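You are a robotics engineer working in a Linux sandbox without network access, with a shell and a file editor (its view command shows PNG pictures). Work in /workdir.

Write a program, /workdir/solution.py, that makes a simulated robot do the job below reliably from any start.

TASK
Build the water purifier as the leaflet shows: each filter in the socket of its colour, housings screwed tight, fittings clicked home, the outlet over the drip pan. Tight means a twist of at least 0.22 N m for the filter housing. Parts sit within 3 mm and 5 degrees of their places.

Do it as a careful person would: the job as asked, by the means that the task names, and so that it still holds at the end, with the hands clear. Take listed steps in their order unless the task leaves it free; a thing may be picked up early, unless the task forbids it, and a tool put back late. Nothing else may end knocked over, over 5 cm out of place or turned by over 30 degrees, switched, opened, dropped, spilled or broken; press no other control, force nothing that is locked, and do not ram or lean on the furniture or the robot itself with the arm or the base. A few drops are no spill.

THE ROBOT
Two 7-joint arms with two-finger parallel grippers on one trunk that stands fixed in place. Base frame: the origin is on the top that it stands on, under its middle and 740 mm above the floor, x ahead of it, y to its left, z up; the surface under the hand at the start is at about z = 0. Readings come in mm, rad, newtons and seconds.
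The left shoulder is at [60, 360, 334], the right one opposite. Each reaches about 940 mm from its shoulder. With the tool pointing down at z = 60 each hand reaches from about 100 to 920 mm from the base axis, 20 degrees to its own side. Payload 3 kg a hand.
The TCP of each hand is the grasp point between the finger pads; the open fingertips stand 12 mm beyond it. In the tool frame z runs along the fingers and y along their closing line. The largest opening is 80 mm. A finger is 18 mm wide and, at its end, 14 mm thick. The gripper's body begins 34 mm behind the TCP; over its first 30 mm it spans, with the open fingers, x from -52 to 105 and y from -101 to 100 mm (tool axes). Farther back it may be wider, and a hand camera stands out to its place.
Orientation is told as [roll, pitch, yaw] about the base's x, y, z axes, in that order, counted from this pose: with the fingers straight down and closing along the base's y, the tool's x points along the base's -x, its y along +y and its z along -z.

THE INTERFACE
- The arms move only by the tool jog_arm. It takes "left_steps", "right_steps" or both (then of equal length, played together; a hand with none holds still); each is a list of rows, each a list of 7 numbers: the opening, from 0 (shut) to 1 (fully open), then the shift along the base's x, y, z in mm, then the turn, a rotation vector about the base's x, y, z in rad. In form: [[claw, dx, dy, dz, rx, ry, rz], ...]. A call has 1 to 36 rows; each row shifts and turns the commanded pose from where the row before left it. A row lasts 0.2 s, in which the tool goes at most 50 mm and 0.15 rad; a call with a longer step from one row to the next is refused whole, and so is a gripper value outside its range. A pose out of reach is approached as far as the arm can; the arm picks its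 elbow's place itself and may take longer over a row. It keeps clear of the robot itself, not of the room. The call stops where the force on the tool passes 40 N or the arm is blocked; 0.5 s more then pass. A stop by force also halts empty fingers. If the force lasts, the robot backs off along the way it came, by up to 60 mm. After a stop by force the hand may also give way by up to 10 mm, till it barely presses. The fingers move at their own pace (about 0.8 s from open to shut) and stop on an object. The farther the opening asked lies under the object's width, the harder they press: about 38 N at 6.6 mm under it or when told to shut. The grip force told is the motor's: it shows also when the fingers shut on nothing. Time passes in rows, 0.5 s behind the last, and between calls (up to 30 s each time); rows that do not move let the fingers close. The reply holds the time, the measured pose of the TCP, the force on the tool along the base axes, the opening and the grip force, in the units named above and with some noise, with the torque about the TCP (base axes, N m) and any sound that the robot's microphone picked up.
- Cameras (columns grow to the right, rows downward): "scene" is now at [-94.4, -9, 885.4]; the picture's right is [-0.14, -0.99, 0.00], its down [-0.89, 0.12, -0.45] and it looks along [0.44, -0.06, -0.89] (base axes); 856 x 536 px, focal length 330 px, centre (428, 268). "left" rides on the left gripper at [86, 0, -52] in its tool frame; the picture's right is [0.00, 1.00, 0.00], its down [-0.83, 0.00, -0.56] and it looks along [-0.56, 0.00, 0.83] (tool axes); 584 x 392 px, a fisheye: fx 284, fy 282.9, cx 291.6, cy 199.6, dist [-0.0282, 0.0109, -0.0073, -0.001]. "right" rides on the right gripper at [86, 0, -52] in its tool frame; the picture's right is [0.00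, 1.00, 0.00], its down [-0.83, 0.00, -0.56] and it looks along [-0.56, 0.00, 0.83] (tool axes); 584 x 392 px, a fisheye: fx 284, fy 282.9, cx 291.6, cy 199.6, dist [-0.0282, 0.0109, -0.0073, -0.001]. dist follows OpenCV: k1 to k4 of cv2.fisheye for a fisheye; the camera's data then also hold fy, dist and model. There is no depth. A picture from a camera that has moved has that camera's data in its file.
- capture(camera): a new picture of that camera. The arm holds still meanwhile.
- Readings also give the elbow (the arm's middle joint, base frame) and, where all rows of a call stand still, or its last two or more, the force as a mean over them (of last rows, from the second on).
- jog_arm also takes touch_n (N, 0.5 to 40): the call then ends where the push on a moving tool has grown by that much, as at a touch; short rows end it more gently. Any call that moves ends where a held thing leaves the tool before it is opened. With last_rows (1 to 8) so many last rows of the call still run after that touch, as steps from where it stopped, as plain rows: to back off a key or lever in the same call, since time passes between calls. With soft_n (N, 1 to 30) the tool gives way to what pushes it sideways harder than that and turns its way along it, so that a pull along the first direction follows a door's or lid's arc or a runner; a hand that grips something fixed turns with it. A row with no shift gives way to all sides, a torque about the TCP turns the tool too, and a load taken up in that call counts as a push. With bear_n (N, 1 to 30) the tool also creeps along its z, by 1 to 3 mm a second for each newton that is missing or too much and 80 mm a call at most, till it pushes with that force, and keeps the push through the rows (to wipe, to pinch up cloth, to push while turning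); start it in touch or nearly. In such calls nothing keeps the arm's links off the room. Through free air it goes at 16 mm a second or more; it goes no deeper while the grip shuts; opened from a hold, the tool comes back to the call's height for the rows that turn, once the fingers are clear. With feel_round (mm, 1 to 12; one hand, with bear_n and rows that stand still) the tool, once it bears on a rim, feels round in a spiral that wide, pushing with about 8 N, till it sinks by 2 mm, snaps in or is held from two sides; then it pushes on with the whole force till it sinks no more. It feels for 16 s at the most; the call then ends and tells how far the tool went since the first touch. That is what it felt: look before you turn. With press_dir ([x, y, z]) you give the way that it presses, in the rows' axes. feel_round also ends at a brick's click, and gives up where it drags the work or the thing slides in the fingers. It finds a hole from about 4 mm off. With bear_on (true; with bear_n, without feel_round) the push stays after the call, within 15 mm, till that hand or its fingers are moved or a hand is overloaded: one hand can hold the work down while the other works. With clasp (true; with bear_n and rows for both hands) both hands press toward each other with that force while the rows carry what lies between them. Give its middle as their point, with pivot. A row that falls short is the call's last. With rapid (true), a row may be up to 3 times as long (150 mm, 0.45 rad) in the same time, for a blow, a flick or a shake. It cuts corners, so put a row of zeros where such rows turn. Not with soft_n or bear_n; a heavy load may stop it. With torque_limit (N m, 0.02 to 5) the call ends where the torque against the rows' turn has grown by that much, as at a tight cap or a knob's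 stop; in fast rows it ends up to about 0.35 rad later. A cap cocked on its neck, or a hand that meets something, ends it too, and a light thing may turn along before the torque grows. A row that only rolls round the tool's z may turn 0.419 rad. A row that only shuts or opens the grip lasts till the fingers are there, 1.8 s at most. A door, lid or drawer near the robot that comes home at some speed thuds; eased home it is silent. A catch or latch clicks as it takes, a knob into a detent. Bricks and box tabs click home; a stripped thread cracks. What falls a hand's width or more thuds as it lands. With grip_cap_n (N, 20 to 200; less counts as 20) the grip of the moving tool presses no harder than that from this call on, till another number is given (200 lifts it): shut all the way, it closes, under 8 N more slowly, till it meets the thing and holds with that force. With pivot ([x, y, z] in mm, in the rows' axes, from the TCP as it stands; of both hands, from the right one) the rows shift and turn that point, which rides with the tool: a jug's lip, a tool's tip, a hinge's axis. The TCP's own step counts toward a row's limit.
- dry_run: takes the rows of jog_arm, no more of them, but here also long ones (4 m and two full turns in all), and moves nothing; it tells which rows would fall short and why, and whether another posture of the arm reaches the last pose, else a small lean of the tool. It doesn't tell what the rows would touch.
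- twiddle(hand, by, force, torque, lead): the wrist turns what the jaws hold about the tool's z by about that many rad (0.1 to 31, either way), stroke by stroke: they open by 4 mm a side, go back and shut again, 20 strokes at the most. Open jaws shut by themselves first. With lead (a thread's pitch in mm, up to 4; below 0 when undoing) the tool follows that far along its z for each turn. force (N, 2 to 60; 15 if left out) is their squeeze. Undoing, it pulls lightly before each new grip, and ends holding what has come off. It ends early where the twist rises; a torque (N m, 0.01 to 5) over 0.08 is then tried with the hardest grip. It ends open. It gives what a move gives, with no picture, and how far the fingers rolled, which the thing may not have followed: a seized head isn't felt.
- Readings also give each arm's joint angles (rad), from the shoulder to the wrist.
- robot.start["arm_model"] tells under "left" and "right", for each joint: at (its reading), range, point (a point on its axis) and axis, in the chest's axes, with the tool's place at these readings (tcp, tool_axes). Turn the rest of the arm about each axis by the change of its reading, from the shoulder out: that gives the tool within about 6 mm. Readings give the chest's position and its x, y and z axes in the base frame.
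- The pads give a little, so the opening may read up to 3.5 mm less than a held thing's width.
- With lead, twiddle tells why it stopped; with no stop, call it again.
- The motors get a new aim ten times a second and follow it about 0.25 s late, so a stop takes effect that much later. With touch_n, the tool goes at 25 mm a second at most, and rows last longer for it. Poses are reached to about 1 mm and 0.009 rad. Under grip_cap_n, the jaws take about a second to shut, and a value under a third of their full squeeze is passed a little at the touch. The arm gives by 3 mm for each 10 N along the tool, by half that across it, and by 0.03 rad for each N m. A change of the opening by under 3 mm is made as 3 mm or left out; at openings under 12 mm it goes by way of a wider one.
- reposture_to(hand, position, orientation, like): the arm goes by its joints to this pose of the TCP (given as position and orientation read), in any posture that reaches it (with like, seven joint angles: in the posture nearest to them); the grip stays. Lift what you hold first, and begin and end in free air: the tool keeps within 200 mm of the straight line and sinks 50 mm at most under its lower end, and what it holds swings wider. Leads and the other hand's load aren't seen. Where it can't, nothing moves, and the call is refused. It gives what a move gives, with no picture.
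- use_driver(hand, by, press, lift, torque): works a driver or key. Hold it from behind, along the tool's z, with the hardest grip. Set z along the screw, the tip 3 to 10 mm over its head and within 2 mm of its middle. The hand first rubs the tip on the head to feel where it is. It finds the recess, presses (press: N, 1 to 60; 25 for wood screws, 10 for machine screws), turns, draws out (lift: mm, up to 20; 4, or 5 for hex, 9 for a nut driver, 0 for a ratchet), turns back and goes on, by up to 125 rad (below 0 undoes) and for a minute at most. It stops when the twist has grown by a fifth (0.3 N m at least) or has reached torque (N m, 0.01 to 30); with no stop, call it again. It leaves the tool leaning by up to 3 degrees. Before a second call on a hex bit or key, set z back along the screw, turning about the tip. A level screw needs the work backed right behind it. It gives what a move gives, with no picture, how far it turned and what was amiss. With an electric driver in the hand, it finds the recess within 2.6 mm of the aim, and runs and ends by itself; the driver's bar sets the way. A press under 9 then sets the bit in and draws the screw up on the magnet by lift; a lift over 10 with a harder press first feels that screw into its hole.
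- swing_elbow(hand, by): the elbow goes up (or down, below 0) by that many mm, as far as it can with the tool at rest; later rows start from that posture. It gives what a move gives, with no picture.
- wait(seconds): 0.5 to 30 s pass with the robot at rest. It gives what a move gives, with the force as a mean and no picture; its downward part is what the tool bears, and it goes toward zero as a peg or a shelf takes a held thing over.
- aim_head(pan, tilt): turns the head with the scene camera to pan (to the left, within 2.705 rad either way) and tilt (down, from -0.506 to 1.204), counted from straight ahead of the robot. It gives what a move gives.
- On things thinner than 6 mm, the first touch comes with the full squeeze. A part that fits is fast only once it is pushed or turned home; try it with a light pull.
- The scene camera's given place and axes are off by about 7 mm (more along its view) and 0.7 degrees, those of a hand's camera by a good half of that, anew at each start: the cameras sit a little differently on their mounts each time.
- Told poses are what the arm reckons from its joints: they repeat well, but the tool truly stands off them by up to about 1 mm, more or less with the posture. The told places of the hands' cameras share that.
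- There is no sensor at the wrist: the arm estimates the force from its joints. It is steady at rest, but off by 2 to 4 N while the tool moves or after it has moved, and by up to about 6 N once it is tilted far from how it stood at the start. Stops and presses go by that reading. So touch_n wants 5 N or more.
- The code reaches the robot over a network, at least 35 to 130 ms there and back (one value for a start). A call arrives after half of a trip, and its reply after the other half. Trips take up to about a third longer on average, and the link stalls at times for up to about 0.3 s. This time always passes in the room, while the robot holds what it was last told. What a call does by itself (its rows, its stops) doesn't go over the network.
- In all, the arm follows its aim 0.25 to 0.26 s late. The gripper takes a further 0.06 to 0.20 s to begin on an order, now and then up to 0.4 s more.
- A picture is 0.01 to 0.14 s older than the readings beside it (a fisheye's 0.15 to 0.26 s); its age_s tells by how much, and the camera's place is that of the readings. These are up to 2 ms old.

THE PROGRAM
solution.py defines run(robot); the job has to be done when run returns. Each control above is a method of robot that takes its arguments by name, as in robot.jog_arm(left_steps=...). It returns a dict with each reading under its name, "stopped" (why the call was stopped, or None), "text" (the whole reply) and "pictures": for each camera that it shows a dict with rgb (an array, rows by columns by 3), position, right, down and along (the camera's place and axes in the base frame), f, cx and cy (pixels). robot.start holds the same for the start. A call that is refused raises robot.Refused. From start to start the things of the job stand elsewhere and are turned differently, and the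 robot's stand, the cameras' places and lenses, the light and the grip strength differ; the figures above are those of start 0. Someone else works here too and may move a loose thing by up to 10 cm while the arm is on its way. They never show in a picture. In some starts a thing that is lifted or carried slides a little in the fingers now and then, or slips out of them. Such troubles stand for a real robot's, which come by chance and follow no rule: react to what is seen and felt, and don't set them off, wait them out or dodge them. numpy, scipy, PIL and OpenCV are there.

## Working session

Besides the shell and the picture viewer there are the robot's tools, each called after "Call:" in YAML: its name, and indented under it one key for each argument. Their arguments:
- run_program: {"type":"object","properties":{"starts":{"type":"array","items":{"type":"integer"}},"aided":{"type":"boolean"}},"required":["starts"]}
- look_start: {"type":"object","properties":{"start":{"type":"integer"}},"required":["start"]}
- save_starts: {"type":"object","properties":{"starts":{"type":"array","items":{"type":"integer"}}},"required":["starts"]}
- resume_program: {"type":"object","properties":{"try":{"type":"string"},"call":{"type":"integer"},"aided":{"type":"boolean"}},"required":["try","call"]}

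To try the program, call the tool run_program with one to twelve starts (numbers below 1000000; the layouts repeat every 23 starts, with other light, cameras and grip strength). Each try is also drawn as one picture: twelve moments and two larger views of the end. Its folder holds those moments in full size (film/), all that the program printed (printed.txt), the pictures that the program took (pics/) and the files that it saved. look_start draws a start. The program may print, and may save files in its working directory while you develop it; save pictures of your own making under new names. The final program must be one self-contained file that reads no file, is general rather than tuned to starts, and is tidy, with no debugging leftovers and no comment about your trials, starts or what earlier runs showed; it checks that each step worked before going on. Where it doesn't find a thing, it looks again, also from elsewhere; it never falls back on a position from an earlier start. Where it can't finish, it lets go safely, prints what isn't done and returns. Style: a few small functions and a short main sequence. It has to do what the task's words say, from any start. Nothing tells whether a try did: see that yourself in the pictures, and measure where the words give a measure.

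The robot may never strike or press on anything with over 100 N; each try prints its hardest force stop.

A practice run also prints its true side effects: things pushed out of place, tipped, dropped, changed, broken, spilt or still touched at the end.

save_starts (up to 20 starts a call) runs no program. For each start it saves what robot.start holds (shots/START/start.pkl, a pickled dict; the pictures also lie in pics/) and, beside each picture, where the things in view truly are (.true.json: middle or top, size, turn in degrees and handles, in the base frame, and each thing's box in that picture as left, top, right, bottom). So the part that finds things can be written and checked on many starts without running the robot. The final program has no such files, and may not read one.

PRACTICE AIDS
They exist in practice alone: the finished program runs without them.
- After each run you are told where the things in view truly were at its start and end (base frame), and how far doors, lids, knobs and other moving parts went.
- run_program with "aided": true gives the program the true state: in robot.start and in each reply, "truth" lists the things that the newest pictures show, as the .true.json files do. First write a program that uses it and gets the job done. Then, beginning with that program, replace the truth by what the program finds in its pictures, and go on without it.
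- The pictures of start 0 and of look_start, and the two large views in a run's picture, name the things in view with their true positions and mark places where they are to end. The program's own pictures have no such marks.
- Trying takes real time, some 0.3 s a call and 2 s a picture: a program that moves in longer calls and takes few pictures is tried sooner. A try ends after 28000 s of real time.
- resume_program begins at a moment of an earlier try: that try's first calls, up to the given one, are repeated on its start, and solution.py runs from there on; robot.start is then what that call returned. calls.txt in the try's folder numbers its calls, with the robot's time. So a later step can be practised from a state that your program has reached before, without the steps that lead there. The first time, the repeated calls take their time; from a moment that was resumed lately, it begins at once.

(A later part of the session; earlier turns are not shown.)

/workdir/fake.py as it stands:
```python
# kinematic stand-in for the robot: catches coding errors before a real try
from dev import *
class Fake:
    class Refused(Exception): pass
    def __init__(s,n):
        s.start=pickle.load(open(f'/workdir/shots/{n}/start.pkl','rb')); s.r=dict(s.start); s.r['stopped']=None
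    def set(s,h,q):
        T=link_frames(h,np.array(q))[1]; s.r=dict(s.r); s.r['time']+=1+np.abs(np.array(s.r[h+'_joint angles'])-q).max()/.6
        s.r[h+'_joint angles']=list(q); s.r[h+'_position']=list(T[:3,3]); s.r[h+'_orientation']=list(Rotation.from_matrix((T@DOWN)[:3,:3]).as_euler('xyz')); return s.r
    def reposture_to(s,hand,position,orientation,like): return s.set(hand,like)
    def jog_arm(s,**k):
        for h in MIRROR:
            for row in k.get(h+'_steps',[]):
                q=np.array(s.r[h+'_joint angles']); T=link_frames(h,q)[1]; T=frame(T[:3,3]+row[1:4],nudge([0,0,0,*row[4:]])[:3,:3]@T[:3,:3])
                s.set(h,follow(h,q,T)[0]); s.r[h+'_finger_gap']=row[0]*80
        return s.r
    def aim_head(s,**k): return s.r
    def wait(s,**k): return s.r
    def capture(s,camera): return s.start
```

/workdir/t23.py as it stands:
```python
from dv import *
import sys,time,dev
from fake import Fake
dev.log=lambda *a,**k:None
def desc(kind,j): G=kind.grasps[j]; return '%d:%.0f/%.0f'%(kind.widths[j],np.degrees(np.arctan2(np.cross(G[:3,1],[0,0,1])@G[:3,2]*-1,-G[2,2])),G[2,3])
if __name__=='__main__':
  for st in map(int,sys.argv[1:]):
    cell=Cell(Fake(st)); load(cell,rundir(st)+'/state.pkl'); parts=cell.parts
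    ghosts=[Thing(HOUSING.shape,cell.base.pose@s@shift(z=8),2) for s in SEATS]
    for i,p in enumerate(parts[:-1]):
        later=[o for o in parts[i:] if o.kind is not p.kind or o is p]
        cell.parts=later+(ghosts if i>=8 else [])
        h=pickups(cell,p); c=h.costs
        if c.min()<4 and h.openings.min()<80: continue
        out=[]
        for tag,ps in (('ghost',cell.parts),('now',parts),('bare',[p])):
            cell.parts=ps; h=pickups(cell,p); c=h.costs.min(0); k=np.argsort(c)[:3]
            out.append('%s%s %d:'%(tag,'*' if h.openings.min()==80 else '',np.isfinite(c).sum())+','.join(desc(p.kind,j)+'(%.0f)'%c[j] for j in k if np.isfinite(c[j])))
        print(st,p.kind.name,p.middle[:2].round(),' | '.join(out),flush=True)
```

```bash
cd /workdir; cat src/75_search.py src/80_choose.py src/85_handle.py
```

```text
# ---------------------------------------------------------------- looking again

WIDE = (8, 6, 4, 3, 2, 1.5, 1)


def look_at(cell, point, count=3):
    """Pictures of a place from several sides."""
    tools = viewpoints(point, 300, (0, .25, .5)).reshape(count, -1, 4, 4)
    return [view for view in (look_from(cell, group) for group in tools) if view]


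def has_left(cell, part, views):
    """Whether pictures that show a part's place well fail to show the part there."""
    sights = [Sight(view, part, cell.things(part)) for view in views]
    shown = [sight.view for sight in sights if sight.clear > .6]
    if not shown:
        return False
    guess = Thing(part.shape, part.pose, 0, part.kind)
    support = settle(guess, shown, cell.things(part), widths=(3, 2, 1.5, 1, 1))
    if support < .55: log('    left?', part.kind.name, part.middle, '%.2f' % support, [round(s.clear, 2) for s in sights], off(cell, part))
    return support < .35 or norm(guess.middle - part.middle) > 8


def search(cell, spot):
    """Finds the loose parts that have left their places: first round a spot, then all over the table."""
    low, high = cell.middle[:2] - TABLE / 2 + 20, cell.middle[:2] + TABLE / 2 - 20
    for reach in (190, 2000):
        with unknown_space(cell, [lathe(WOOD, [(min(reach, 140), 0), (min(reach, 140), 105)], frame(spot))]):
            views = look_at(cell, spot) if reach < 200 else survey(cell)
        for part in cell.loose():
            if part.pose is not None and norm(part.middle - spot) < reach and has_left(cell, part, views):
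                part.pose = None
        lost = [part for part in cell.parts if part.pose is None]
        if lost:
            recognise(views, cell.things(), lost, np.maximum(low, spot[:2] - reach), np.minimum(high, spot[:2] + reach))
        log('  search', reach, [(part.kind.name, None if part.pose is None else p6(part.pose).round()) for part in lost])
        if all(part.pose is not None for part in lost):
            return


def refind_base(cell):
    views = look_at(cell, cell.base.middle)
    find_base(cell, views)
    settle(cell.base, views, cell.things(), widths=(8, 6, 5, 4, 3, 2, 1.5, 1, 1))
    cell.move_base(cell.base.pose)


# ---------------------------------------------------------------- choosing grasps

DETOUR = 9


class Holds:
    """For each arm and grasp, the cheapest of several poses at which to hold a part, with its cost and posture.

    Askew, the wide open hand comes down at an angle to the part, which the fingers then turn into line."""

    def __init__(self, cell, kind, poses, things, hover=HOVER, askew=False):
        self.hover, self.openings = hover, np.minimum(80, kind.widths + (80 if askew else PLAY))
        poses, hands = poses[:, None] + 0 * kind.grasps, np.tile(kind.hands, (len(poses), 1, 1))
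        if askew:
            pivots, hands = frame((poses @ kind.grasps)[..., :3, 3]), hand_balls(80)
            poses = np.concatenate([pivots @ turn(2, angle) @ inv(pivots) @ poses for angle in (-.5, -.3, .3, .5)])
        tools = (poses @ kind.grasps).reshape(-1, 4, 4)
        costs, q = zip(*(rate(arm.side, arm.clutter(things), tools, hands, hover) for arm in cell.arms))
        costs = np.reshape(costs + 2 * (1 + tools[:, 2, 2]) + 3 * askew, (2, len(poses), -1))
        best, grasps = costs.argmin(1), np.arange(len(kind.grasps))
        self.costs, self.poses = costs.min(1), poses[best, grasps]
        self.q = np.reshape(q, (2, len(poses), -1, 7))[[[0], [1]], best, grasps]


def pickups(cell, part, extra=()):
    """The holds for taking a part up from where it rests; in a tight spot it tries more poses and a shorter way."""
    kind, things = part.kind, [*cell.things(part), Thing(part.shape, part.pose, 1), *extra]
    finer = turn(2, np.arange(72) * np.pi / 36) if len(kind.alike) > 2 else kind.alike
    for turns, hover, askew in ((kind.alike, HOVER, False), (finer, 45, False), (kind.alike, 45, not upright(part.pose))):
        holds = Holds(cell, kind, part.pose @ turns, things, hover, askew)
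        for hold in part.failed:
            holds.costs[hold] += 3
        if holds.costs.min() < DETOUR:
            break
    return holds


def towers(cell):
    """The housings as they will stand on the base."""
    return [Thing(HOUSING.shape, cell.base.pose @ seat @ shift(z=8), 2) for seat in SEATS]


def free_spots(cell, part, count=4):
    """Places on the table with much room round them."""
    spots = np.array([*itertools.product(range(220, 561, 20), cell.middle[1] + np.arange(-600, 601, 20), [15.])])
    room = np.min([distance(thing.shape, thing.pose, spots) for thing in cell.things(part) + cell.bounds[1:]], 0)
    merit = np.where(room > 45, np.minimum(room, 150) - norm(spots[:, :2] - (380, 0), axis=1) / 12, -np.inf)
    found = []
    while len(found) < count and np.isfinite(merit.max()):
        found.append(spots[merit.argmax()] * (1, 1, 0))
        merit[norm(spots - found[-1], axis=1) < 150] = -np.inf
    return found


def stopovers(cell, part):
    """Where a part can be set down for a new grasp: the holds for setting it down and for taking it up again."""
    kind, things, found = part.kind, cell.things(part) + towers(cell), []
    for spot, rest in itertools.product(free_spots(cell, part), kind.rests):
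        for yaw in ALL_ROUND[:24 // len(kind.alike) if upright(rest) else 24:3]:
            poses = frame(spot) @ yaw @ centred(kind, rest) @ kind.alike
            if Clutter(things).room(carry(poses[0], kind.balls)).min() > 3.9:
                up = down = Holds(cell, kind, poses, things)
                if upright(rest) and len(kind.leans) > 1:
                    down = Holds(cell, kind, (poses[:, None] @ kind.leans).reshape(-1, 4, 4), things)
                down.costs += 0 if upright(rest) else 1
                found.append((down, up))
    return found


def choose(cell, part, start, home=None):
    """Given the costs of the holds at its start: the hold for a part, and the holds at home or at a stopover."""
    onward = home.costs if home else np.zeros_like(start)
    goals, ways = [home], onward[None]
    if np.isfinite(start).any() and not (home and (start + onward).min() < DETOUR):
        stops = stopovers(cell, part)
        goals += [down for down, _ in stops]
        for _ in range(2):
            ways = np.array([onward] + [down.costs + DETOUR + (up.costs + ways.min(0)).min() for down, up in stops])
    total = start + ways
    total[0] += 0 if home else np.inf
    log('  plan', part.kind.name, 'direct %.1f best %.1f' % (total[0].min(), total.min()))
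    if np.isinf(total.min()):
        raise Blocked(f'no way to move the {part.kind.name}', part)
    goal, *hold = np.unravel_index(total.argmin(), total.shape)
    return tuple(hold), goals[goal]


# ---------------------------------------------------------------- handling parts

IN_HAND = (4, .3, 4, .004, .1, .03)


def hover_over(arm, tool, q, height):
    arm.cell.use(arm, follow(arm.side, q, shift(z=height) @ tool)[0])


def check_neighbours(cell, view, point, *but):
    for part in cell.loose():
        if part in cell.things(*but) and norm(part.middle - point) < 200 and has_left(cell, part, [view]):
            part.pose = None
            raise Trouble(f'the {part.kind.name} has been moved')


def sight_part(cell, part, view):
    """Measures a part's pose anew from close by; tells how that differs from the pose that was planned for."""
    before, reverse = part.pose, frame(part.middle) @ HALF_TURN[1] @ frame(-part.middle)
    guesses = [Thing(part.shape, pose, 0, part.kind) for pose in [before] + [reverse @ before] * (not upright(before))]
    support = [settle(guess, [view], cell.things(part), widths=WIDE) - .08 * k for k, guess in enumerate(guesses)]
    part.pose = guesses[np.argmax(support)].pose
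    log('  sight', part.kind.name, 'support', np.round(support, 2), (part.pose - before)[:3, 3], off(cell, part))
    if max(support) < .45:
        part.pose = None
    if part.pose is None or norm(part.pose[:3, 3] - before[:3, 3]) > 8:
        raise Trouble(f'the {part.kind.name} is not where it was')
    return part.pose @ inv(before)


def take(cell, part, hold, start):
    """Looks at a part from above, grips it and lifts it; returns the arm."""
    arm, kind = cell.arms[hold[0]], part.kind
    grasp, width = kind.grasps[hold[1]], kind.widths[hold[1]]
    log('  take', kind.name, arm.side, 't%.0f' % cell.reading['time'], 'grasp', hold[1], 'w', width, 'lean %.0f' % np.degrees(np.arccos(-(start.poses[hold] @ grasp)[2, 2])), 'hover', start.hover, 'open', start.openings[hold[1]])
    part.failed.append(hold)
    arm.grip(start.openings[hold[1]])
    hover_over(arm, start.poses[hold] @ grasp, start.q[hold], start.hover)
    view = cell.look(arm.side)
    pose = sight_part(cell, part, view) @ start.poses[hold]
    check_neighbours(cell, view, part.middle, part)
    arm.reach(shift(z=min(start.hover, 15 + part.middle[2] * 2 - (pose @ grasp)[2, 3] + 12)) @ pose @ grasp)
    arm.go(pose @ grasp, touch_n=8)
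    arm.grip(0, grip_cap_n=20 if kind is GASKET else 200)
    log('    gap', arm.gap, arm.read('finger_force'), p6(inv(pose @ grasp) @ arm.tool))
    if not max(width - 4, 1) < arm.gap < width + 2.5:
        raise Trouble(f'the fingers did not close on the {kind.name}')
    arm.load, arm.held, arm.hold = part, inv(arm.tool) @ pose, hold
    arm.jog(shift(z=start.hover) @ arm.tool, step=25)
    part.failed.clear()
    return arm


def watch_load(arm, view):
    """Measures how the load sits in the fingers, in case it has slid."""
    part = arm.load
    part.pose = arm.tool @ arm.held
    pick = off(arm.cell, part)
    support = settle(part, [view], [], IN_HAND, (10, 7, 5, 3, 2, 1.5, 1), arm.tool)
    change = inv(arm.tool) @ part.pose @ inv(arm.held)
    log('    held support %.2f' % support, p6(change), 'fit', off(arm.cell, part), 'pick', pick)


def watch_base(cell, view, near):
    """Follows the base, which may slide, and fits its fittings round a point closely."""
    others, whole = cell.things(cell.base) + [arm.load for arm in cell.arms if arm.load], Thing(BASE, cell.base.pose, 0)
    support = settle(whole, [view], others, (6, 6, .15, .001, .001, .03), WIDE, frame(near))
    moved = apply(whole.pose @ inv(cell.base.pose), near[None])[0] - near
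    close = Thing([solid for solid in BASE[1:] if norm((cell.base.pose @ solid.at)[:3, 3] - near) < 125], cell.base.pose, 0)
    fine = settle(close, [view], others, (1.5, 1.5, .5, .001, .001, .003), (4, 3, 2, 1.5, 1), frame(near))
    log('    base whole %.2f' % support, moved, '%.2f' % np.degrees(rotvec(whole.pose @ inv(cell.base.pose))[2]), 'close %.2f' % fine, apply(close.pose @ inv(cell.base.pose), near[None])[0] - near, base_off(cell, near))
    return close.pose


def withdraw(arm):
    """Takes the hand off its work by the way that leaves most room."""
    back, up = -arm.tool[:3, 2], np.array([0, 0, 1.])
    ways = np.array([60 * up, 45 * up + 25 * back, 20 * up + 50 * back, 60 * back])
    paths = frame(ways[:, None] * np.linspace(.1, 1, 10)[:, None]) @ arm.tool
    room = arm.clutter(now=True).room(carry(paths, hand_balls(arm.gap))).min(-1)
    reached = follow(arm.side, np.tile(arm.joints, (len(ways), 1)), paths[:, -1])[1]
    arm.jog(paths[np.argmax(np.minimum(room, 1.5).sum(1) + 5 * reached + ways[:, 2] / 200), -1], step=15)


def let_go(arm, pose):
    """Opens the fingers, leaving the load at a pose, and withdraws."""
    part, arm.load, part.pose = arm.load, None, pose
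    arm.grip(min(80, part.kind.widths[arm.hold[1]] + PLAY))
    withdraw(arm)


def lower(arm, goal, step=3):
    """Lowers the load toward a pose till it touches, and a little farther if it does not."""
    arm.jog(shift(z=-6) @ goal @ inv(arm.held), step=step, touch_n=6)


def set_down(arm, stop):
    """Sets the load down at a stopover and looks where it has come to rest."""
    cell, part, goal = arm.cell, arm.load, stop.poses[arm.hold]
    hover_over(arm, goal @ inv(arm.held), stop.q[arm.hold], stop.hover)
    arm.reach(shift(z=25) @ goal @ inv(arm.held))
    view = cell.look(arm.side)
    watch_load(arm, view)
    check_neighbours(cell, view, goal[:3, 3])
    lower(arm, goal)
    say(arm, 'down', goal)
    let_go(arm, frame(goal[:3, 3], rot(2, np.arctan2(goal[1, 0], goal[0, 0]))) if upright(goal) else goal)
    sight_part(cell, part, cell.look(arm.side))


def shelve(cell, part):
    """Moves a part to a free spot."""
    start = pickups(cell, part)
    hold, stop = choose(cell, part, start.costs)
    set_down(take(cell, part, hold, start), stop)
```

```bash
cd /workdir; cat src/90_build.py; cat dev.py; cat t21.py
```

```text
# ---------------------------------------------------------------- building

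TIGHT = .42


def height(arm, goal):
    return (arm.tool @ arm.held - goal)[2, 3]


def drop_on(arm, goal, slack):
    """Lowers a gasket round its socket till the fingertips meet the rim."""
    lower(arm, goal, 2)
    say(arm, 'touch', goal)


def slide_in(arm, goal, slack):
    """Lowers a part into its seat, and feels for the seat if the part stops on a rim."""
    lower(arm, goal)
    say(arm, 'touch', goal)
    arm.press(10)
    say(arm, 'bear', goal)
    if height(arm, goal) > slack:
        arm.press(10, feel_round=4)
        say(arm, 'feel', goal)
    if height(arm, goal) > slack + 2:
        raise Trouble(f'the {arm.load.kind.name} does not go into its seat')


def click_in(arm, goal, slack):
    """Pushes a fitting onto its pegs till it is heard to click."""
    arm.cell.heard = ''
    slide_in(arm, goal, slack)
    for push in (lambda: arm.press(22), lambda: arm.press(30), lambda: arm.press(30, feel_round=3),
                 lambda: arm.jog(shift(z=-4) @ arm.tool, step=.5)):
        if 'snap' not in arm.cell.heard:
            push()
            say(arm, 'push', goal)
    if 'snap' not in arm.cell.heard:
        raise Trouble(f'the {arm.load.kind.name} does not click')


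def screw_tight(cell, housing):
    """Grips a housing's cap from above and turns it down its thread till it is tight."""
    tools = cell.base.pose @ housing.seat @ shift(z=10) @ ALL_ROUND @ grasp(0, 0, 94)
    rated = [rate(arm.side, arm.clutter(cell.things(housing)), tools, hand_balls(72), 45) for arm in cell.arms]
    side = np.argmin([np.minimum(costs, 5).mean() + .2 * (arm is not cell.active) for arm, (costs, _) in zip(cell.arms, rated)])
    arm, (costs, q) = cell.arms[side], rated[side]
    k = np.argmin(costs + .5 * (q[:, 6] + .8) ** 2)
    log('  screw', arm.side, costs.round(1), q[k])
    arm.grip(72)
    hover_over(arm, tools[k], q[k], 45)
    arm.reach(shift(z=25) @ tools[k])
    arm.go(tools[k], touch_n=8)
    rolled, stopped = 0, None
    while rolled < 24 and not stopped:
        reply = cell.call('twiddle', hand=arm.side, by=10, force=30, torque=TIGHT, lead=4)
        rolled, stopped = rolled + float(re.search(r'fingers rolled: (\S+)', reply['text'])[1]), reply['stopped']
        log('    rolled', rolled, 't%.0f' % reply['time'], (arm.tool - tools[k])[:3, 3], arm.joints)
    arm.opening = 72.
    arm.jog(shift(z=50) @ arm.tool)
    if rolled < 10 or 'twist' not in (stopped or ''):
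        raise Trouble('the housing does not screw tight')


class Step:
    """A part's seat on the base and how it is put in. Counted up from the seat: entry is where the part meets the
    base, stop where the hand lets go of it, and slack how much higher it may seem to end."""

    def __init__(self, name, kind, seat, put_in, entry, stop=0., slack=5.):
        self.name, self.kind, self.seat, self.put_in = name, kind, seat, put_in
        self.entry, self.stop, self.slack = entry, stop, slack


def leaflet_steps(sockets):
    """The steps in the leaflet's order, given the seat of each filter."""
    return ([Step(f'gasket {k}', GASKET, seat, drop_on, 22, 20.5) for k, seat in enumerate(SEATS, 1)]
            + [Step(kind.name, kind, seat, slide_in, 22, slack=10) for kind, seat in zip(FILTERS, sockets)]
            + [Step(f'housing {k}', HOUSING, seat @ shift(z=8), slide_in, 88, 10, 2.5) for k, seat in enumerate(SEATS, 1)]
            + [Step(f'jumper {k}', JUMPER, seat, click_in, 9) for k, seat in enumerate(JUMPER_SEATS, 1)]
            + [Step('gauge', GAUGE, GAUGE_SEAT, click_in, 9), Step('knob', KNOB, KNOB_SEAT, click_in, 9),
               Step('drip pan', PAN, PAN_SEAT, slide_in, 5, slack=2), Step('drip grid', GRID, PAN_SEAT @ shift(z=4), slide_in, 14, 3),
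               Step('outlet', OUTLET, OUTLET_SEAT, click_in, 9)])


def make_room(cell, step):
    """Before a tall part goes in, moves the parts away that it would wall in."""
    for part in cell.loose() if step.kind in (*FILTERS, HOUSING) else ():
        if part.kind not in FILTERS and norm(part.middle - (cell.base.pose @ step.seat)[:3, 3]) < 220:
            if pickups(cell, part, towers(cell)).costs.min() > pickups(cell, part).costs.min() + 2.5:
                log('  walled in', part.kind.name, part.middle)
                shelve(cell, part)


def fetch(cell, step):
    """Brings a part over its seat, by way of stopovers where it needs a new grasp; returns the arm and the pose."""
    kind, parts = step.kind, [part for part in cell.loose(step.kind) if part.pose is not None]
    if not parts:
        raise Trouble(f'no {kind.name} is to be seen')
    for _ in range(4):
        seats = cell.base.pose @ step.seat @ shift(z=step.stop) @ kind.alike
        home = Holds(cell, kind, seats, cell.things(*parts[:len(parts) == 1]), step.entry - step.stop + 45)
        part, start = min(((part, pickups(cell, part)) for part in parts),
                          key=lambda pair: min((pair[1].costs + home.costs).min(), pair[1].costs.min() + 2 * DETOUR))
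        hold, goal = choose(cell, part, start.costs, home)
        arm, parts = take(cell, part, hold, start), [part]
        if goal is home:
            hover_over(arm, home.poses[hold] @ inv(arm.held), home.q[hold], home.hover)
            return arm, home.poses[hold]
        set_down(arm, goal)
    raise Trouble(f'no good grasp of the {kind.name}')


def confirm(cell, part, view):
    guess = Thing(part.shape, part.pose, 0, part.kind)
    support = settle(guess, [view], cell.things(part), (3, 3, 3, .05, .05, .05), (5, 4, 3, 2, 1.5, 1))
    log('    confirm %.2f' % support, p6(inv(part.pose) @ guess.pose), 'clear %.2f' % Sight(view, part, cell.things(part)).clear)
    truth_at(cell, part.seat, 12)


def install(cell, step):
    make_room(cell, step)
    arm, goal = fetch(cell, step)
    part, over = arm.load, shift(z=step.entry - step.stop)
    arm.reach(shift(z=12) @ over @ goal @ inv(arm.held))
    view = cell.look(arm.side)
    watch_load(arm, view)
    goal = watch_base(cell, view, goal[:3, 3]) @ inv(cell.base.pose) @ goal
    arm.go(shift(z=5) @ over @ goal @ inv(arm.held))
    step.put_in(arm, goal, step.slack)
    part.seat, part.doubt = step.seat, 2
    let_go(arm, cell.base.pose @ step.seat @ shift(z=10 * (step.kind is HOUSING)))
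    if step.kind is HOUSING:
        screw_tight(cell, part)
        part.pose = cell.base.pose @ step.seat
    confirm(cell, part, cell.look(cell.active.side))


def unblock(cell, part):
    """Moves the neighbour that is most in the way of a part."""
    def hindrance(other):
        pose, other.pose = other.pose, None
        cost, other.pose = pickups(cell, part).costs.min(), pose
        return cost
    near = [other for other in cell.loose() if other in cell.things(part) and norm(other.middle - part.middle) < 260]
    near = [other for other in near if np.isfinite(pickups(cell, other).costs).any()]
    if near:
        shelve(cell, min(near, key=lambda other: (hindrance(other), norm(other.middle - part.middle))))


def free_hand(arm):
    """Takes a hand off its work, and sets down what it holds."""
    if not arm.load:
        arm.grip(min(80, max(arm.opening, arm.gap + PLAY)))
        return withdraw(arm)
    arm.jog(shift(z=max(30, 130 - (arm.tool @ arm.held)[2, 3] + 30 * (arm.load.kind is HOUSING))) @ arm.tool)
    start = np.full((2, len(arm.load.kind.grasps)), np.inf)
    start[arm.hold] = 0
    set_down(arm, choose(arm.cell, arm.load, start)[1])


def recover(cell, trouble):
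    if isinstance(trouble, Blocked) and not cell.active.load:
        return unblock(cell, trouble.part)
    spot = cell.active.tool[:3, 3] * (1, 1, 0)
    free_hand(cell.active)
    search(cell, spot)


def carry_out(cell, step):
    """Does a step, and after trouble tries again; tells whether it is done."""
    trouble = None
    for _ in range(7):
        try:
            if trouble:
                recover(cell, trouble)
            log('STEP', step.name, 't%.0f' % cell.reading['time'])
            install(cell, step)
            save(cell)
            return True
        except Trouble as caught:
            trouble = caught
            log('!!', caught, 't%.0f' % cell.reading['time'])
            if any(part.seat is step.seat for part in cell.parts): return True
    print(f'The {step.name} is not in place: {trouble}.')
    return False


def build(cell, steps):
    for step in steps:
        if not carry_out(cell, step):
            break
    for arm in cell.arms:
        arm.travel(PARKED)


def run(robot):
    cell = Cell(robot)
    look_round(cell)
    build(cell, leaflet_steps(SEATS))
import glob
for _f in sorted(glob.glob('/workdir/src/*.py')): exec(compile(open(_f).read(),_f,'exec'))
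import pickle
from PIL import Image
np.set_printoptions(precision=2,suppress=True,linewidth=200)
# offline rehearsal with a kinematic stand-in: vision and contact stubbed out
from t23 import *
import fake
class F2(Fake):
    def __init__(s,n): super().__init__(n); s.r['text']=''; s.cell=None; s.calls=0
    def jog_arm(s,**k):
        r=super().jog_arm(**k); s.calls+=1
        for a in s.cell.arms:
            if s.r[a.side+'_finger_gap']==0: s.r[a.side+'_finger_gap']=s.width
        s.r['text']='heard: snap'; s.r['stopped']=None; return s.r
    def twiddle(s,**k): return dict(s.r,text='fingers rolled: 15.5',stopped='twist')
out=[]
def take2(cell,part,hold,start):
    cell.robot.width=part.kind.widths[hold[1]]
    out.append(' %s:%s%s%s%s(%.0f)'%(part.kind.name.split()[-1][:3],'RL'[hold[0]],desc(part.kind,hold[1]) if start.costs[hold]>3 or start.hover<90 else '','*'*int(start.openings.min()==80),'_'*(start.hover<90),start.costs[hold])); return _take(cell,part,hold,start)
_take=dev.take; dev.take=take2
dev.sight_part=lambda *a:np.eye(4); dev.check_neighbours=dev.watch_load=dev.confirm=dev.say=dev.note=dev.save=dev.search=lambda *a:None
dev.watch_base=lambda cell,*a:cell.base.pose; Cell.look=lambda *a:None
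dev.log=lambda *a,**k: out.append(' ['+str(a[1])+']') if a[0] in('!!','  walled in') else None
for st in map(int,sys.argv[1:]):
    r=F2(st); cell=r.cell=Cell(r); load(cell,rundir(st)+'/state.pkl'); t0=time.time(); out.clear()
    for a in cell.arms: cell.reading=r.set(a.side,PARKED)
    o=cell.parts[-1]
    if o.pose[2,2]<.5:
        rest=OUTLET.rests[1 if o.pose[2,1]>0 else 2]; R=o.pose[:3,:3]@rest[:3,:3].T; o.pose=frame(o.pose[:3,3]*(1,1,0),rot(2,np.arctan2(R[1,0],R[0,0])))@rest
    build(cell,leaflet_steps(SEATS))
    print(st,'%.0fs'%(time.time()-t0),''.join(out),flush=True)
```

```bash
cd /workdir; cat solution.py | head -60; cat pt.py; cat lg.sh; cat t31.py; ls runs/023_start2 | head -30; ls runs/023_start2/film
```

```text
import sys; sys.path.insert(0,'/workdir')
from dev import *
import dev, traceback, os, dv
def regrasp(grips):
    k=Kind('jumper', JUMPER.shape, HALF_TURN, grips, JUMPER.rests[1:], (0,-.22,.22))
    JUMPER.widths, JUMPER.grasps, JUMPER.hands = k.widths, k.grasps, k.hands
def meas(arm, tag, start):
    TAG[:]=[tag]; v=arm.cell.look(arm.side); g=Thing(JUMPER.shape, arm.tool@start, 0, JUMPER)
    s=settle(g,[v],[],(4,.3,4,.05,.1,.08),(10,7,5,3,2,1.5,1),arm.tool)
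    return inv(arm.tool)@g.pose, s
def cycle(cell, part, G, cap, name):
    regrasp({57:[G]}); part.failed=[]
    start=pickups(cell,part)
    if not np.isfinite(start.costs.min()): log(name,'no grasp'); return
    hold=np.unravel_index(start.costs.argmin(),start.costs.shape); arm=cell.arms[hold[0]]
    arm.grip(72); hover_over(arm,start.poses[hold]@G,start.q[hold],start.hover)
    TAG[:]=['sight']; pose=sight_part(cell,part,cell.look(arm.side))@start.poses[hold]
    arm.reach(shift(z=30)@pose@G); arm.go(pose@G,touch_n=8); arm.grip(0,grip_cap_n=cap)
    g0=arm.gap; f0=float(arm.read('finger_force'))
    if g0<53: log('R',name,cap,'FLIP',g0); raise Trouble('flip')
    arm.load,arm.held,arm.hold=part,inv(arm.tool)@pose,hold
    ref,s0=meas(arm,'ref '+name,arm.held)
    arm.jog(shift(z=start.hover)@arm.tool,step=25); q0=arm.joints
    q1=q0+np.array([-.35 if q0[0]>0 else .35,-.3,0,0,.3,.4,-.9 if q0[6]>-.8 else .9])
    try: arm.travel(np.clip(q1,LIMITS[0]+.2,LIMITS[1]-.2))
    except Trouble as e:
        if not arm.load: raise
        log('nt',e)
    cell.call('wait',seconds=4); arm.travel(q0)
    arm.reach(shift(z=25)@pose@inv(arm.held))
    end,s1=meas(arm,'end '+name,ref)
    log('R',name,arm.side,'cap',cap,'f',f0,'gap',g0,arm.gap,'ref',p6(inv(arm.held)@ref).round(1),'%.1f'%s0,'chg',p6(inv(ref)@end).round(1),'%.1f'%s1)
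    lower(arm,pose); let_go(arm,pose); TAG[:]=['after']; sight_part(cell,part,cell.look(arm.side))
def run(robot):
    s=int(os.getcwd().split('start')[-1]); cell=Cell(robot)
    f=f'/workdir/runs/023_start{s}/survey.pkl'
    if os.path.exists(f):
        load(cell,f)
        for arm in cell.arms:
            x,y,z=arm.tool[:3,3]; arm.jog(shift(min(0,560-x),0,max(0,450-z))@arm.tool,step=40)
        for arm in cell.arms: arm.travel(PARKED)
    else: look_round(cell)
    keep=JUMPER.widths,JUMPER.grasps,JUMPER.hands
    J=sorted(cell.loose(JUMPER),key=lambda p:pickups(cell,p).costs[:,:16].min())
    def guard(f,*a):
        try: f(*a)
        except Trouble as e:
            log('!!',e)
            try: recover(cell,e)
            except Trouble as e: log('!!!',e)
    def standup(part):
        JUMPER.widths,JUMPER.grasps,JUMPER.hands=keep
        start=pickups(cell,part); stops=[d for d,u in stopovers(cell,part) if upright(u.poses[0,0])]
        tot=np.array([start.costs+d.costs for d in stops]); k,*hold=np.unravel_index(tot.argmin(),tot.shape)
        if np.isfinite(tot.min()): set_down(take(cell,part,tuple(hold),start),stops[k])
        else: log('no standup')
    for rep in range(2):
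        for tilt,back,cap in ((-45,0,20),(-45,0,200),(-55,0,20),(-55,0,200),(55,0,20),(-45,1,20)):
            G=side_grasps(QUARTER,21.5 if not back else 15,9.5+back,(tilt,))[0]
            L=[p for p in cell.loose(JUMPER) if p.pose is not None and not upright(p.pose)]; regrasp({57:[G]})
from dv import *
def at(d, times):
    """views nearest before the given times"""
    s=pickle.load(open(d+'/state.pkl','rb')); cams={n:Camera() for n in('left','right','scene')}
    for n,(m,w) in s['cams'].items(): cams[n].mount,cams[n].woods=m,w
    F=sorted(glob.glob(d+'/p[0-9]*.pkl'))
    idx=d+'/times.json'
    if not os.path.exists(idx): json.dump([pickle.load(open(f,'rb'))['reading']['time'] for f in F],open(idx,'w'))
    T=np.array(json.load(open(idx))); V=[]
    for t in times:
        k=np.flatnonzero(T<=t+.6)[-1]; r=pickle.load(open(F[k],'rb'))
        v=View(r['reply']['pictures'][r['name']],cams[r['name']],r['balls']); v.r=r; v.name=r['name']; v.truth=r['reply'].get('truth'); v.k=k+1; v.t=T[k]
        if v.name!='scene': v.tool=frame(r['reading'][v.name+'_position'],Rotation.from_euler('xyz',r['reading'][v.name+'_orientation']).as_matrix())@DOWN
        V.append(v)
    return V,s
def show(V,cols=3,crop=None,scale=1):
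    ims=[]
    for v in V:
        im=u8(v.rgb,1.2)
        if crop: im=im[crop[1]:crop[3],crop[0]:crop[2]]
        im=cv2.resize(im,None,fx=scale,fy=scale,interpolation=cv2.INTER_CUBIC if scale>1 else cv2.INTER_AREA).copy()
        cv2.putText(im,'%d t%.0f'%(v.k,v.t),(4,14),0,.5,(255,255,0),1); ims.append(im)
    tile(ims,cols)

def shots(d, sel=None):
    """views with the state that the program had when it took them"""
    for k,f in enumerate(sorted(glob.glob(d+'/p[0-9]*.pkl')),1):
        if sel is not None and not callable(sel) and k not in sel: continue
        r=pickle.load(open(f,'rb'))
        if callable(sel) and not sel(r): continue
        cam=Camera(); cam.mount,cam.woods=r['cams'][r['name']]
        v=View(r['reply']['pictures'][r['name']],cam,r['balls']); v.r=r; v.name=r['name']; v.truth=r['reply'].get('truth'); v.k=k; v.t=r['reading']['time']; v.tag=' '.join(r['tag'])
        if v.name!='scene': v.tool=frame(r['reading'][v.name+'_position'],Rotation.from_euler('xyz',r['reading'][v.name+'_orientation']).as_matrix())@DOWN
        v.parts=[Thing(kd.shape,p,3,kd) for kd,(p,_) in zip(KIT,r['parts'])]
        for p,(_,seat) in zip(v.parts,r['parts']): p.seat=seat
        v.base=Thing(BASE,r['base'],1.5); v.load=None
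        if v.name in r['loads']: i,v.held,v.hold=r['loads'][v.name]; v.load=v.parts[i]; v.load.pose=v.tool@v.held
        yield v
#!/bin/bash
# compact log view
grep -v "^refused\|  plan " $1/log.txt | sed -E 's/  +/ /g; s/\[ /[/g; s/ \]/]/g; s/stopped in row [0-9]+ \([a-z]+ hand\): the force on the tool changed.*/TOUCH/; s/ M \[[^]]*\]//; s/ None \[\]//; s/([0-9]\.[0-9])[0-9]/\1/g' | cut -c1-${2:-170}
from pt import *
import sys,time
HUNG=ALL_ROUND[::3]@shift(3.5,0,16.5)@turn(1,.42)@shift(z=-4)@shift(z=4)
for s,t0,t1 in (('0',130,330),('5',140,360),('2',130,260)):
    d='runs/023_start'+s; T=np.array(json.load(open(d+'/times.json'))) if os.path.exists(d+'/times.json') else (at(d,[100]),np.array(json.load(open(d+'/times.json'))))[1]
    V,_=at(d,T[(T>t0)&(T<t1)]); base=pickle.load(open(d+'/survey.pkl','rb'))['base']; B=Thing(BASE,base,1.5)
    for v in V:
        for k,seat in enumerate(SEATS):
            tr=[x for x in v.truth if x['name']=='gasket' and norm(np.array(x['centre'][:2])-(base@seat)[:2,3])<7 and x['centre'][2]<66]
            fl=[x for x in v.truth if 'filter' in x['name'] and norm(np.array(x['centre'][:2])-(base@seat)[:2,3])<7]
            dist=norm(v.pose[:3,3]-(base@seat)[:3,3])
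            if not tr or fl or dist>290 or k not in(1,3): continue
            g=Thing(GASKET.shape,base@seat,0,GASKET); clear=Sight(v,g,[B]).clear
            if clear<.3: continue
            s0=settle(g,[v],[B],(1,1,.3,.01,.01,.01),(3,2,1.5,1,1)); R=[]
            for H in HUNG:
                h=Thing(GASKET.shape,base@seat@H,0,GASKET); R.append((settle(h,[v],[B],(2,2,2,.1,.1,.1),(7,5,4,3,2,1.5,1)),h))
            s1,h=max(R,key=lambda r:r[0])
            print(s,v.k,'t%.0f'%v.t,k,'tilt',tr[0]['tilt'],'dist %.0f clear %.2f seated %.2f hung %.2f'%(dist,clear,s0,s1),(h.middle-tr[0]['centre']).round(1),'%.0f'%np.degrees(np.arccos(h.pose[2,2])))
calls.txt
film
film.png
log.txt
p001.pkl
p002.pkl
p003.pkl
p004.pkl
p005.pkl
p006.pkl
p007.pkl
p008.pkl
p009.pkl
p010.pkl
p011.pkl
p012.pkl
p013.pkl
p014.pkl
p015.pkl
p016.pkl
p017.pkl
p018.pkl
p019.pkl
p020.pkl
p021.pkl
p022.pkl
p023.pkl
p024.pkl
p025.pkl
p026.pkl
00_0s.png
01_27s.png
02_62s.png
03_125s.png
04_177s.png
05_254s.png
06_353s.png
07_564s.png
08_809s.png
09_946s.png
10_1105s.png
11_1255s.png
```

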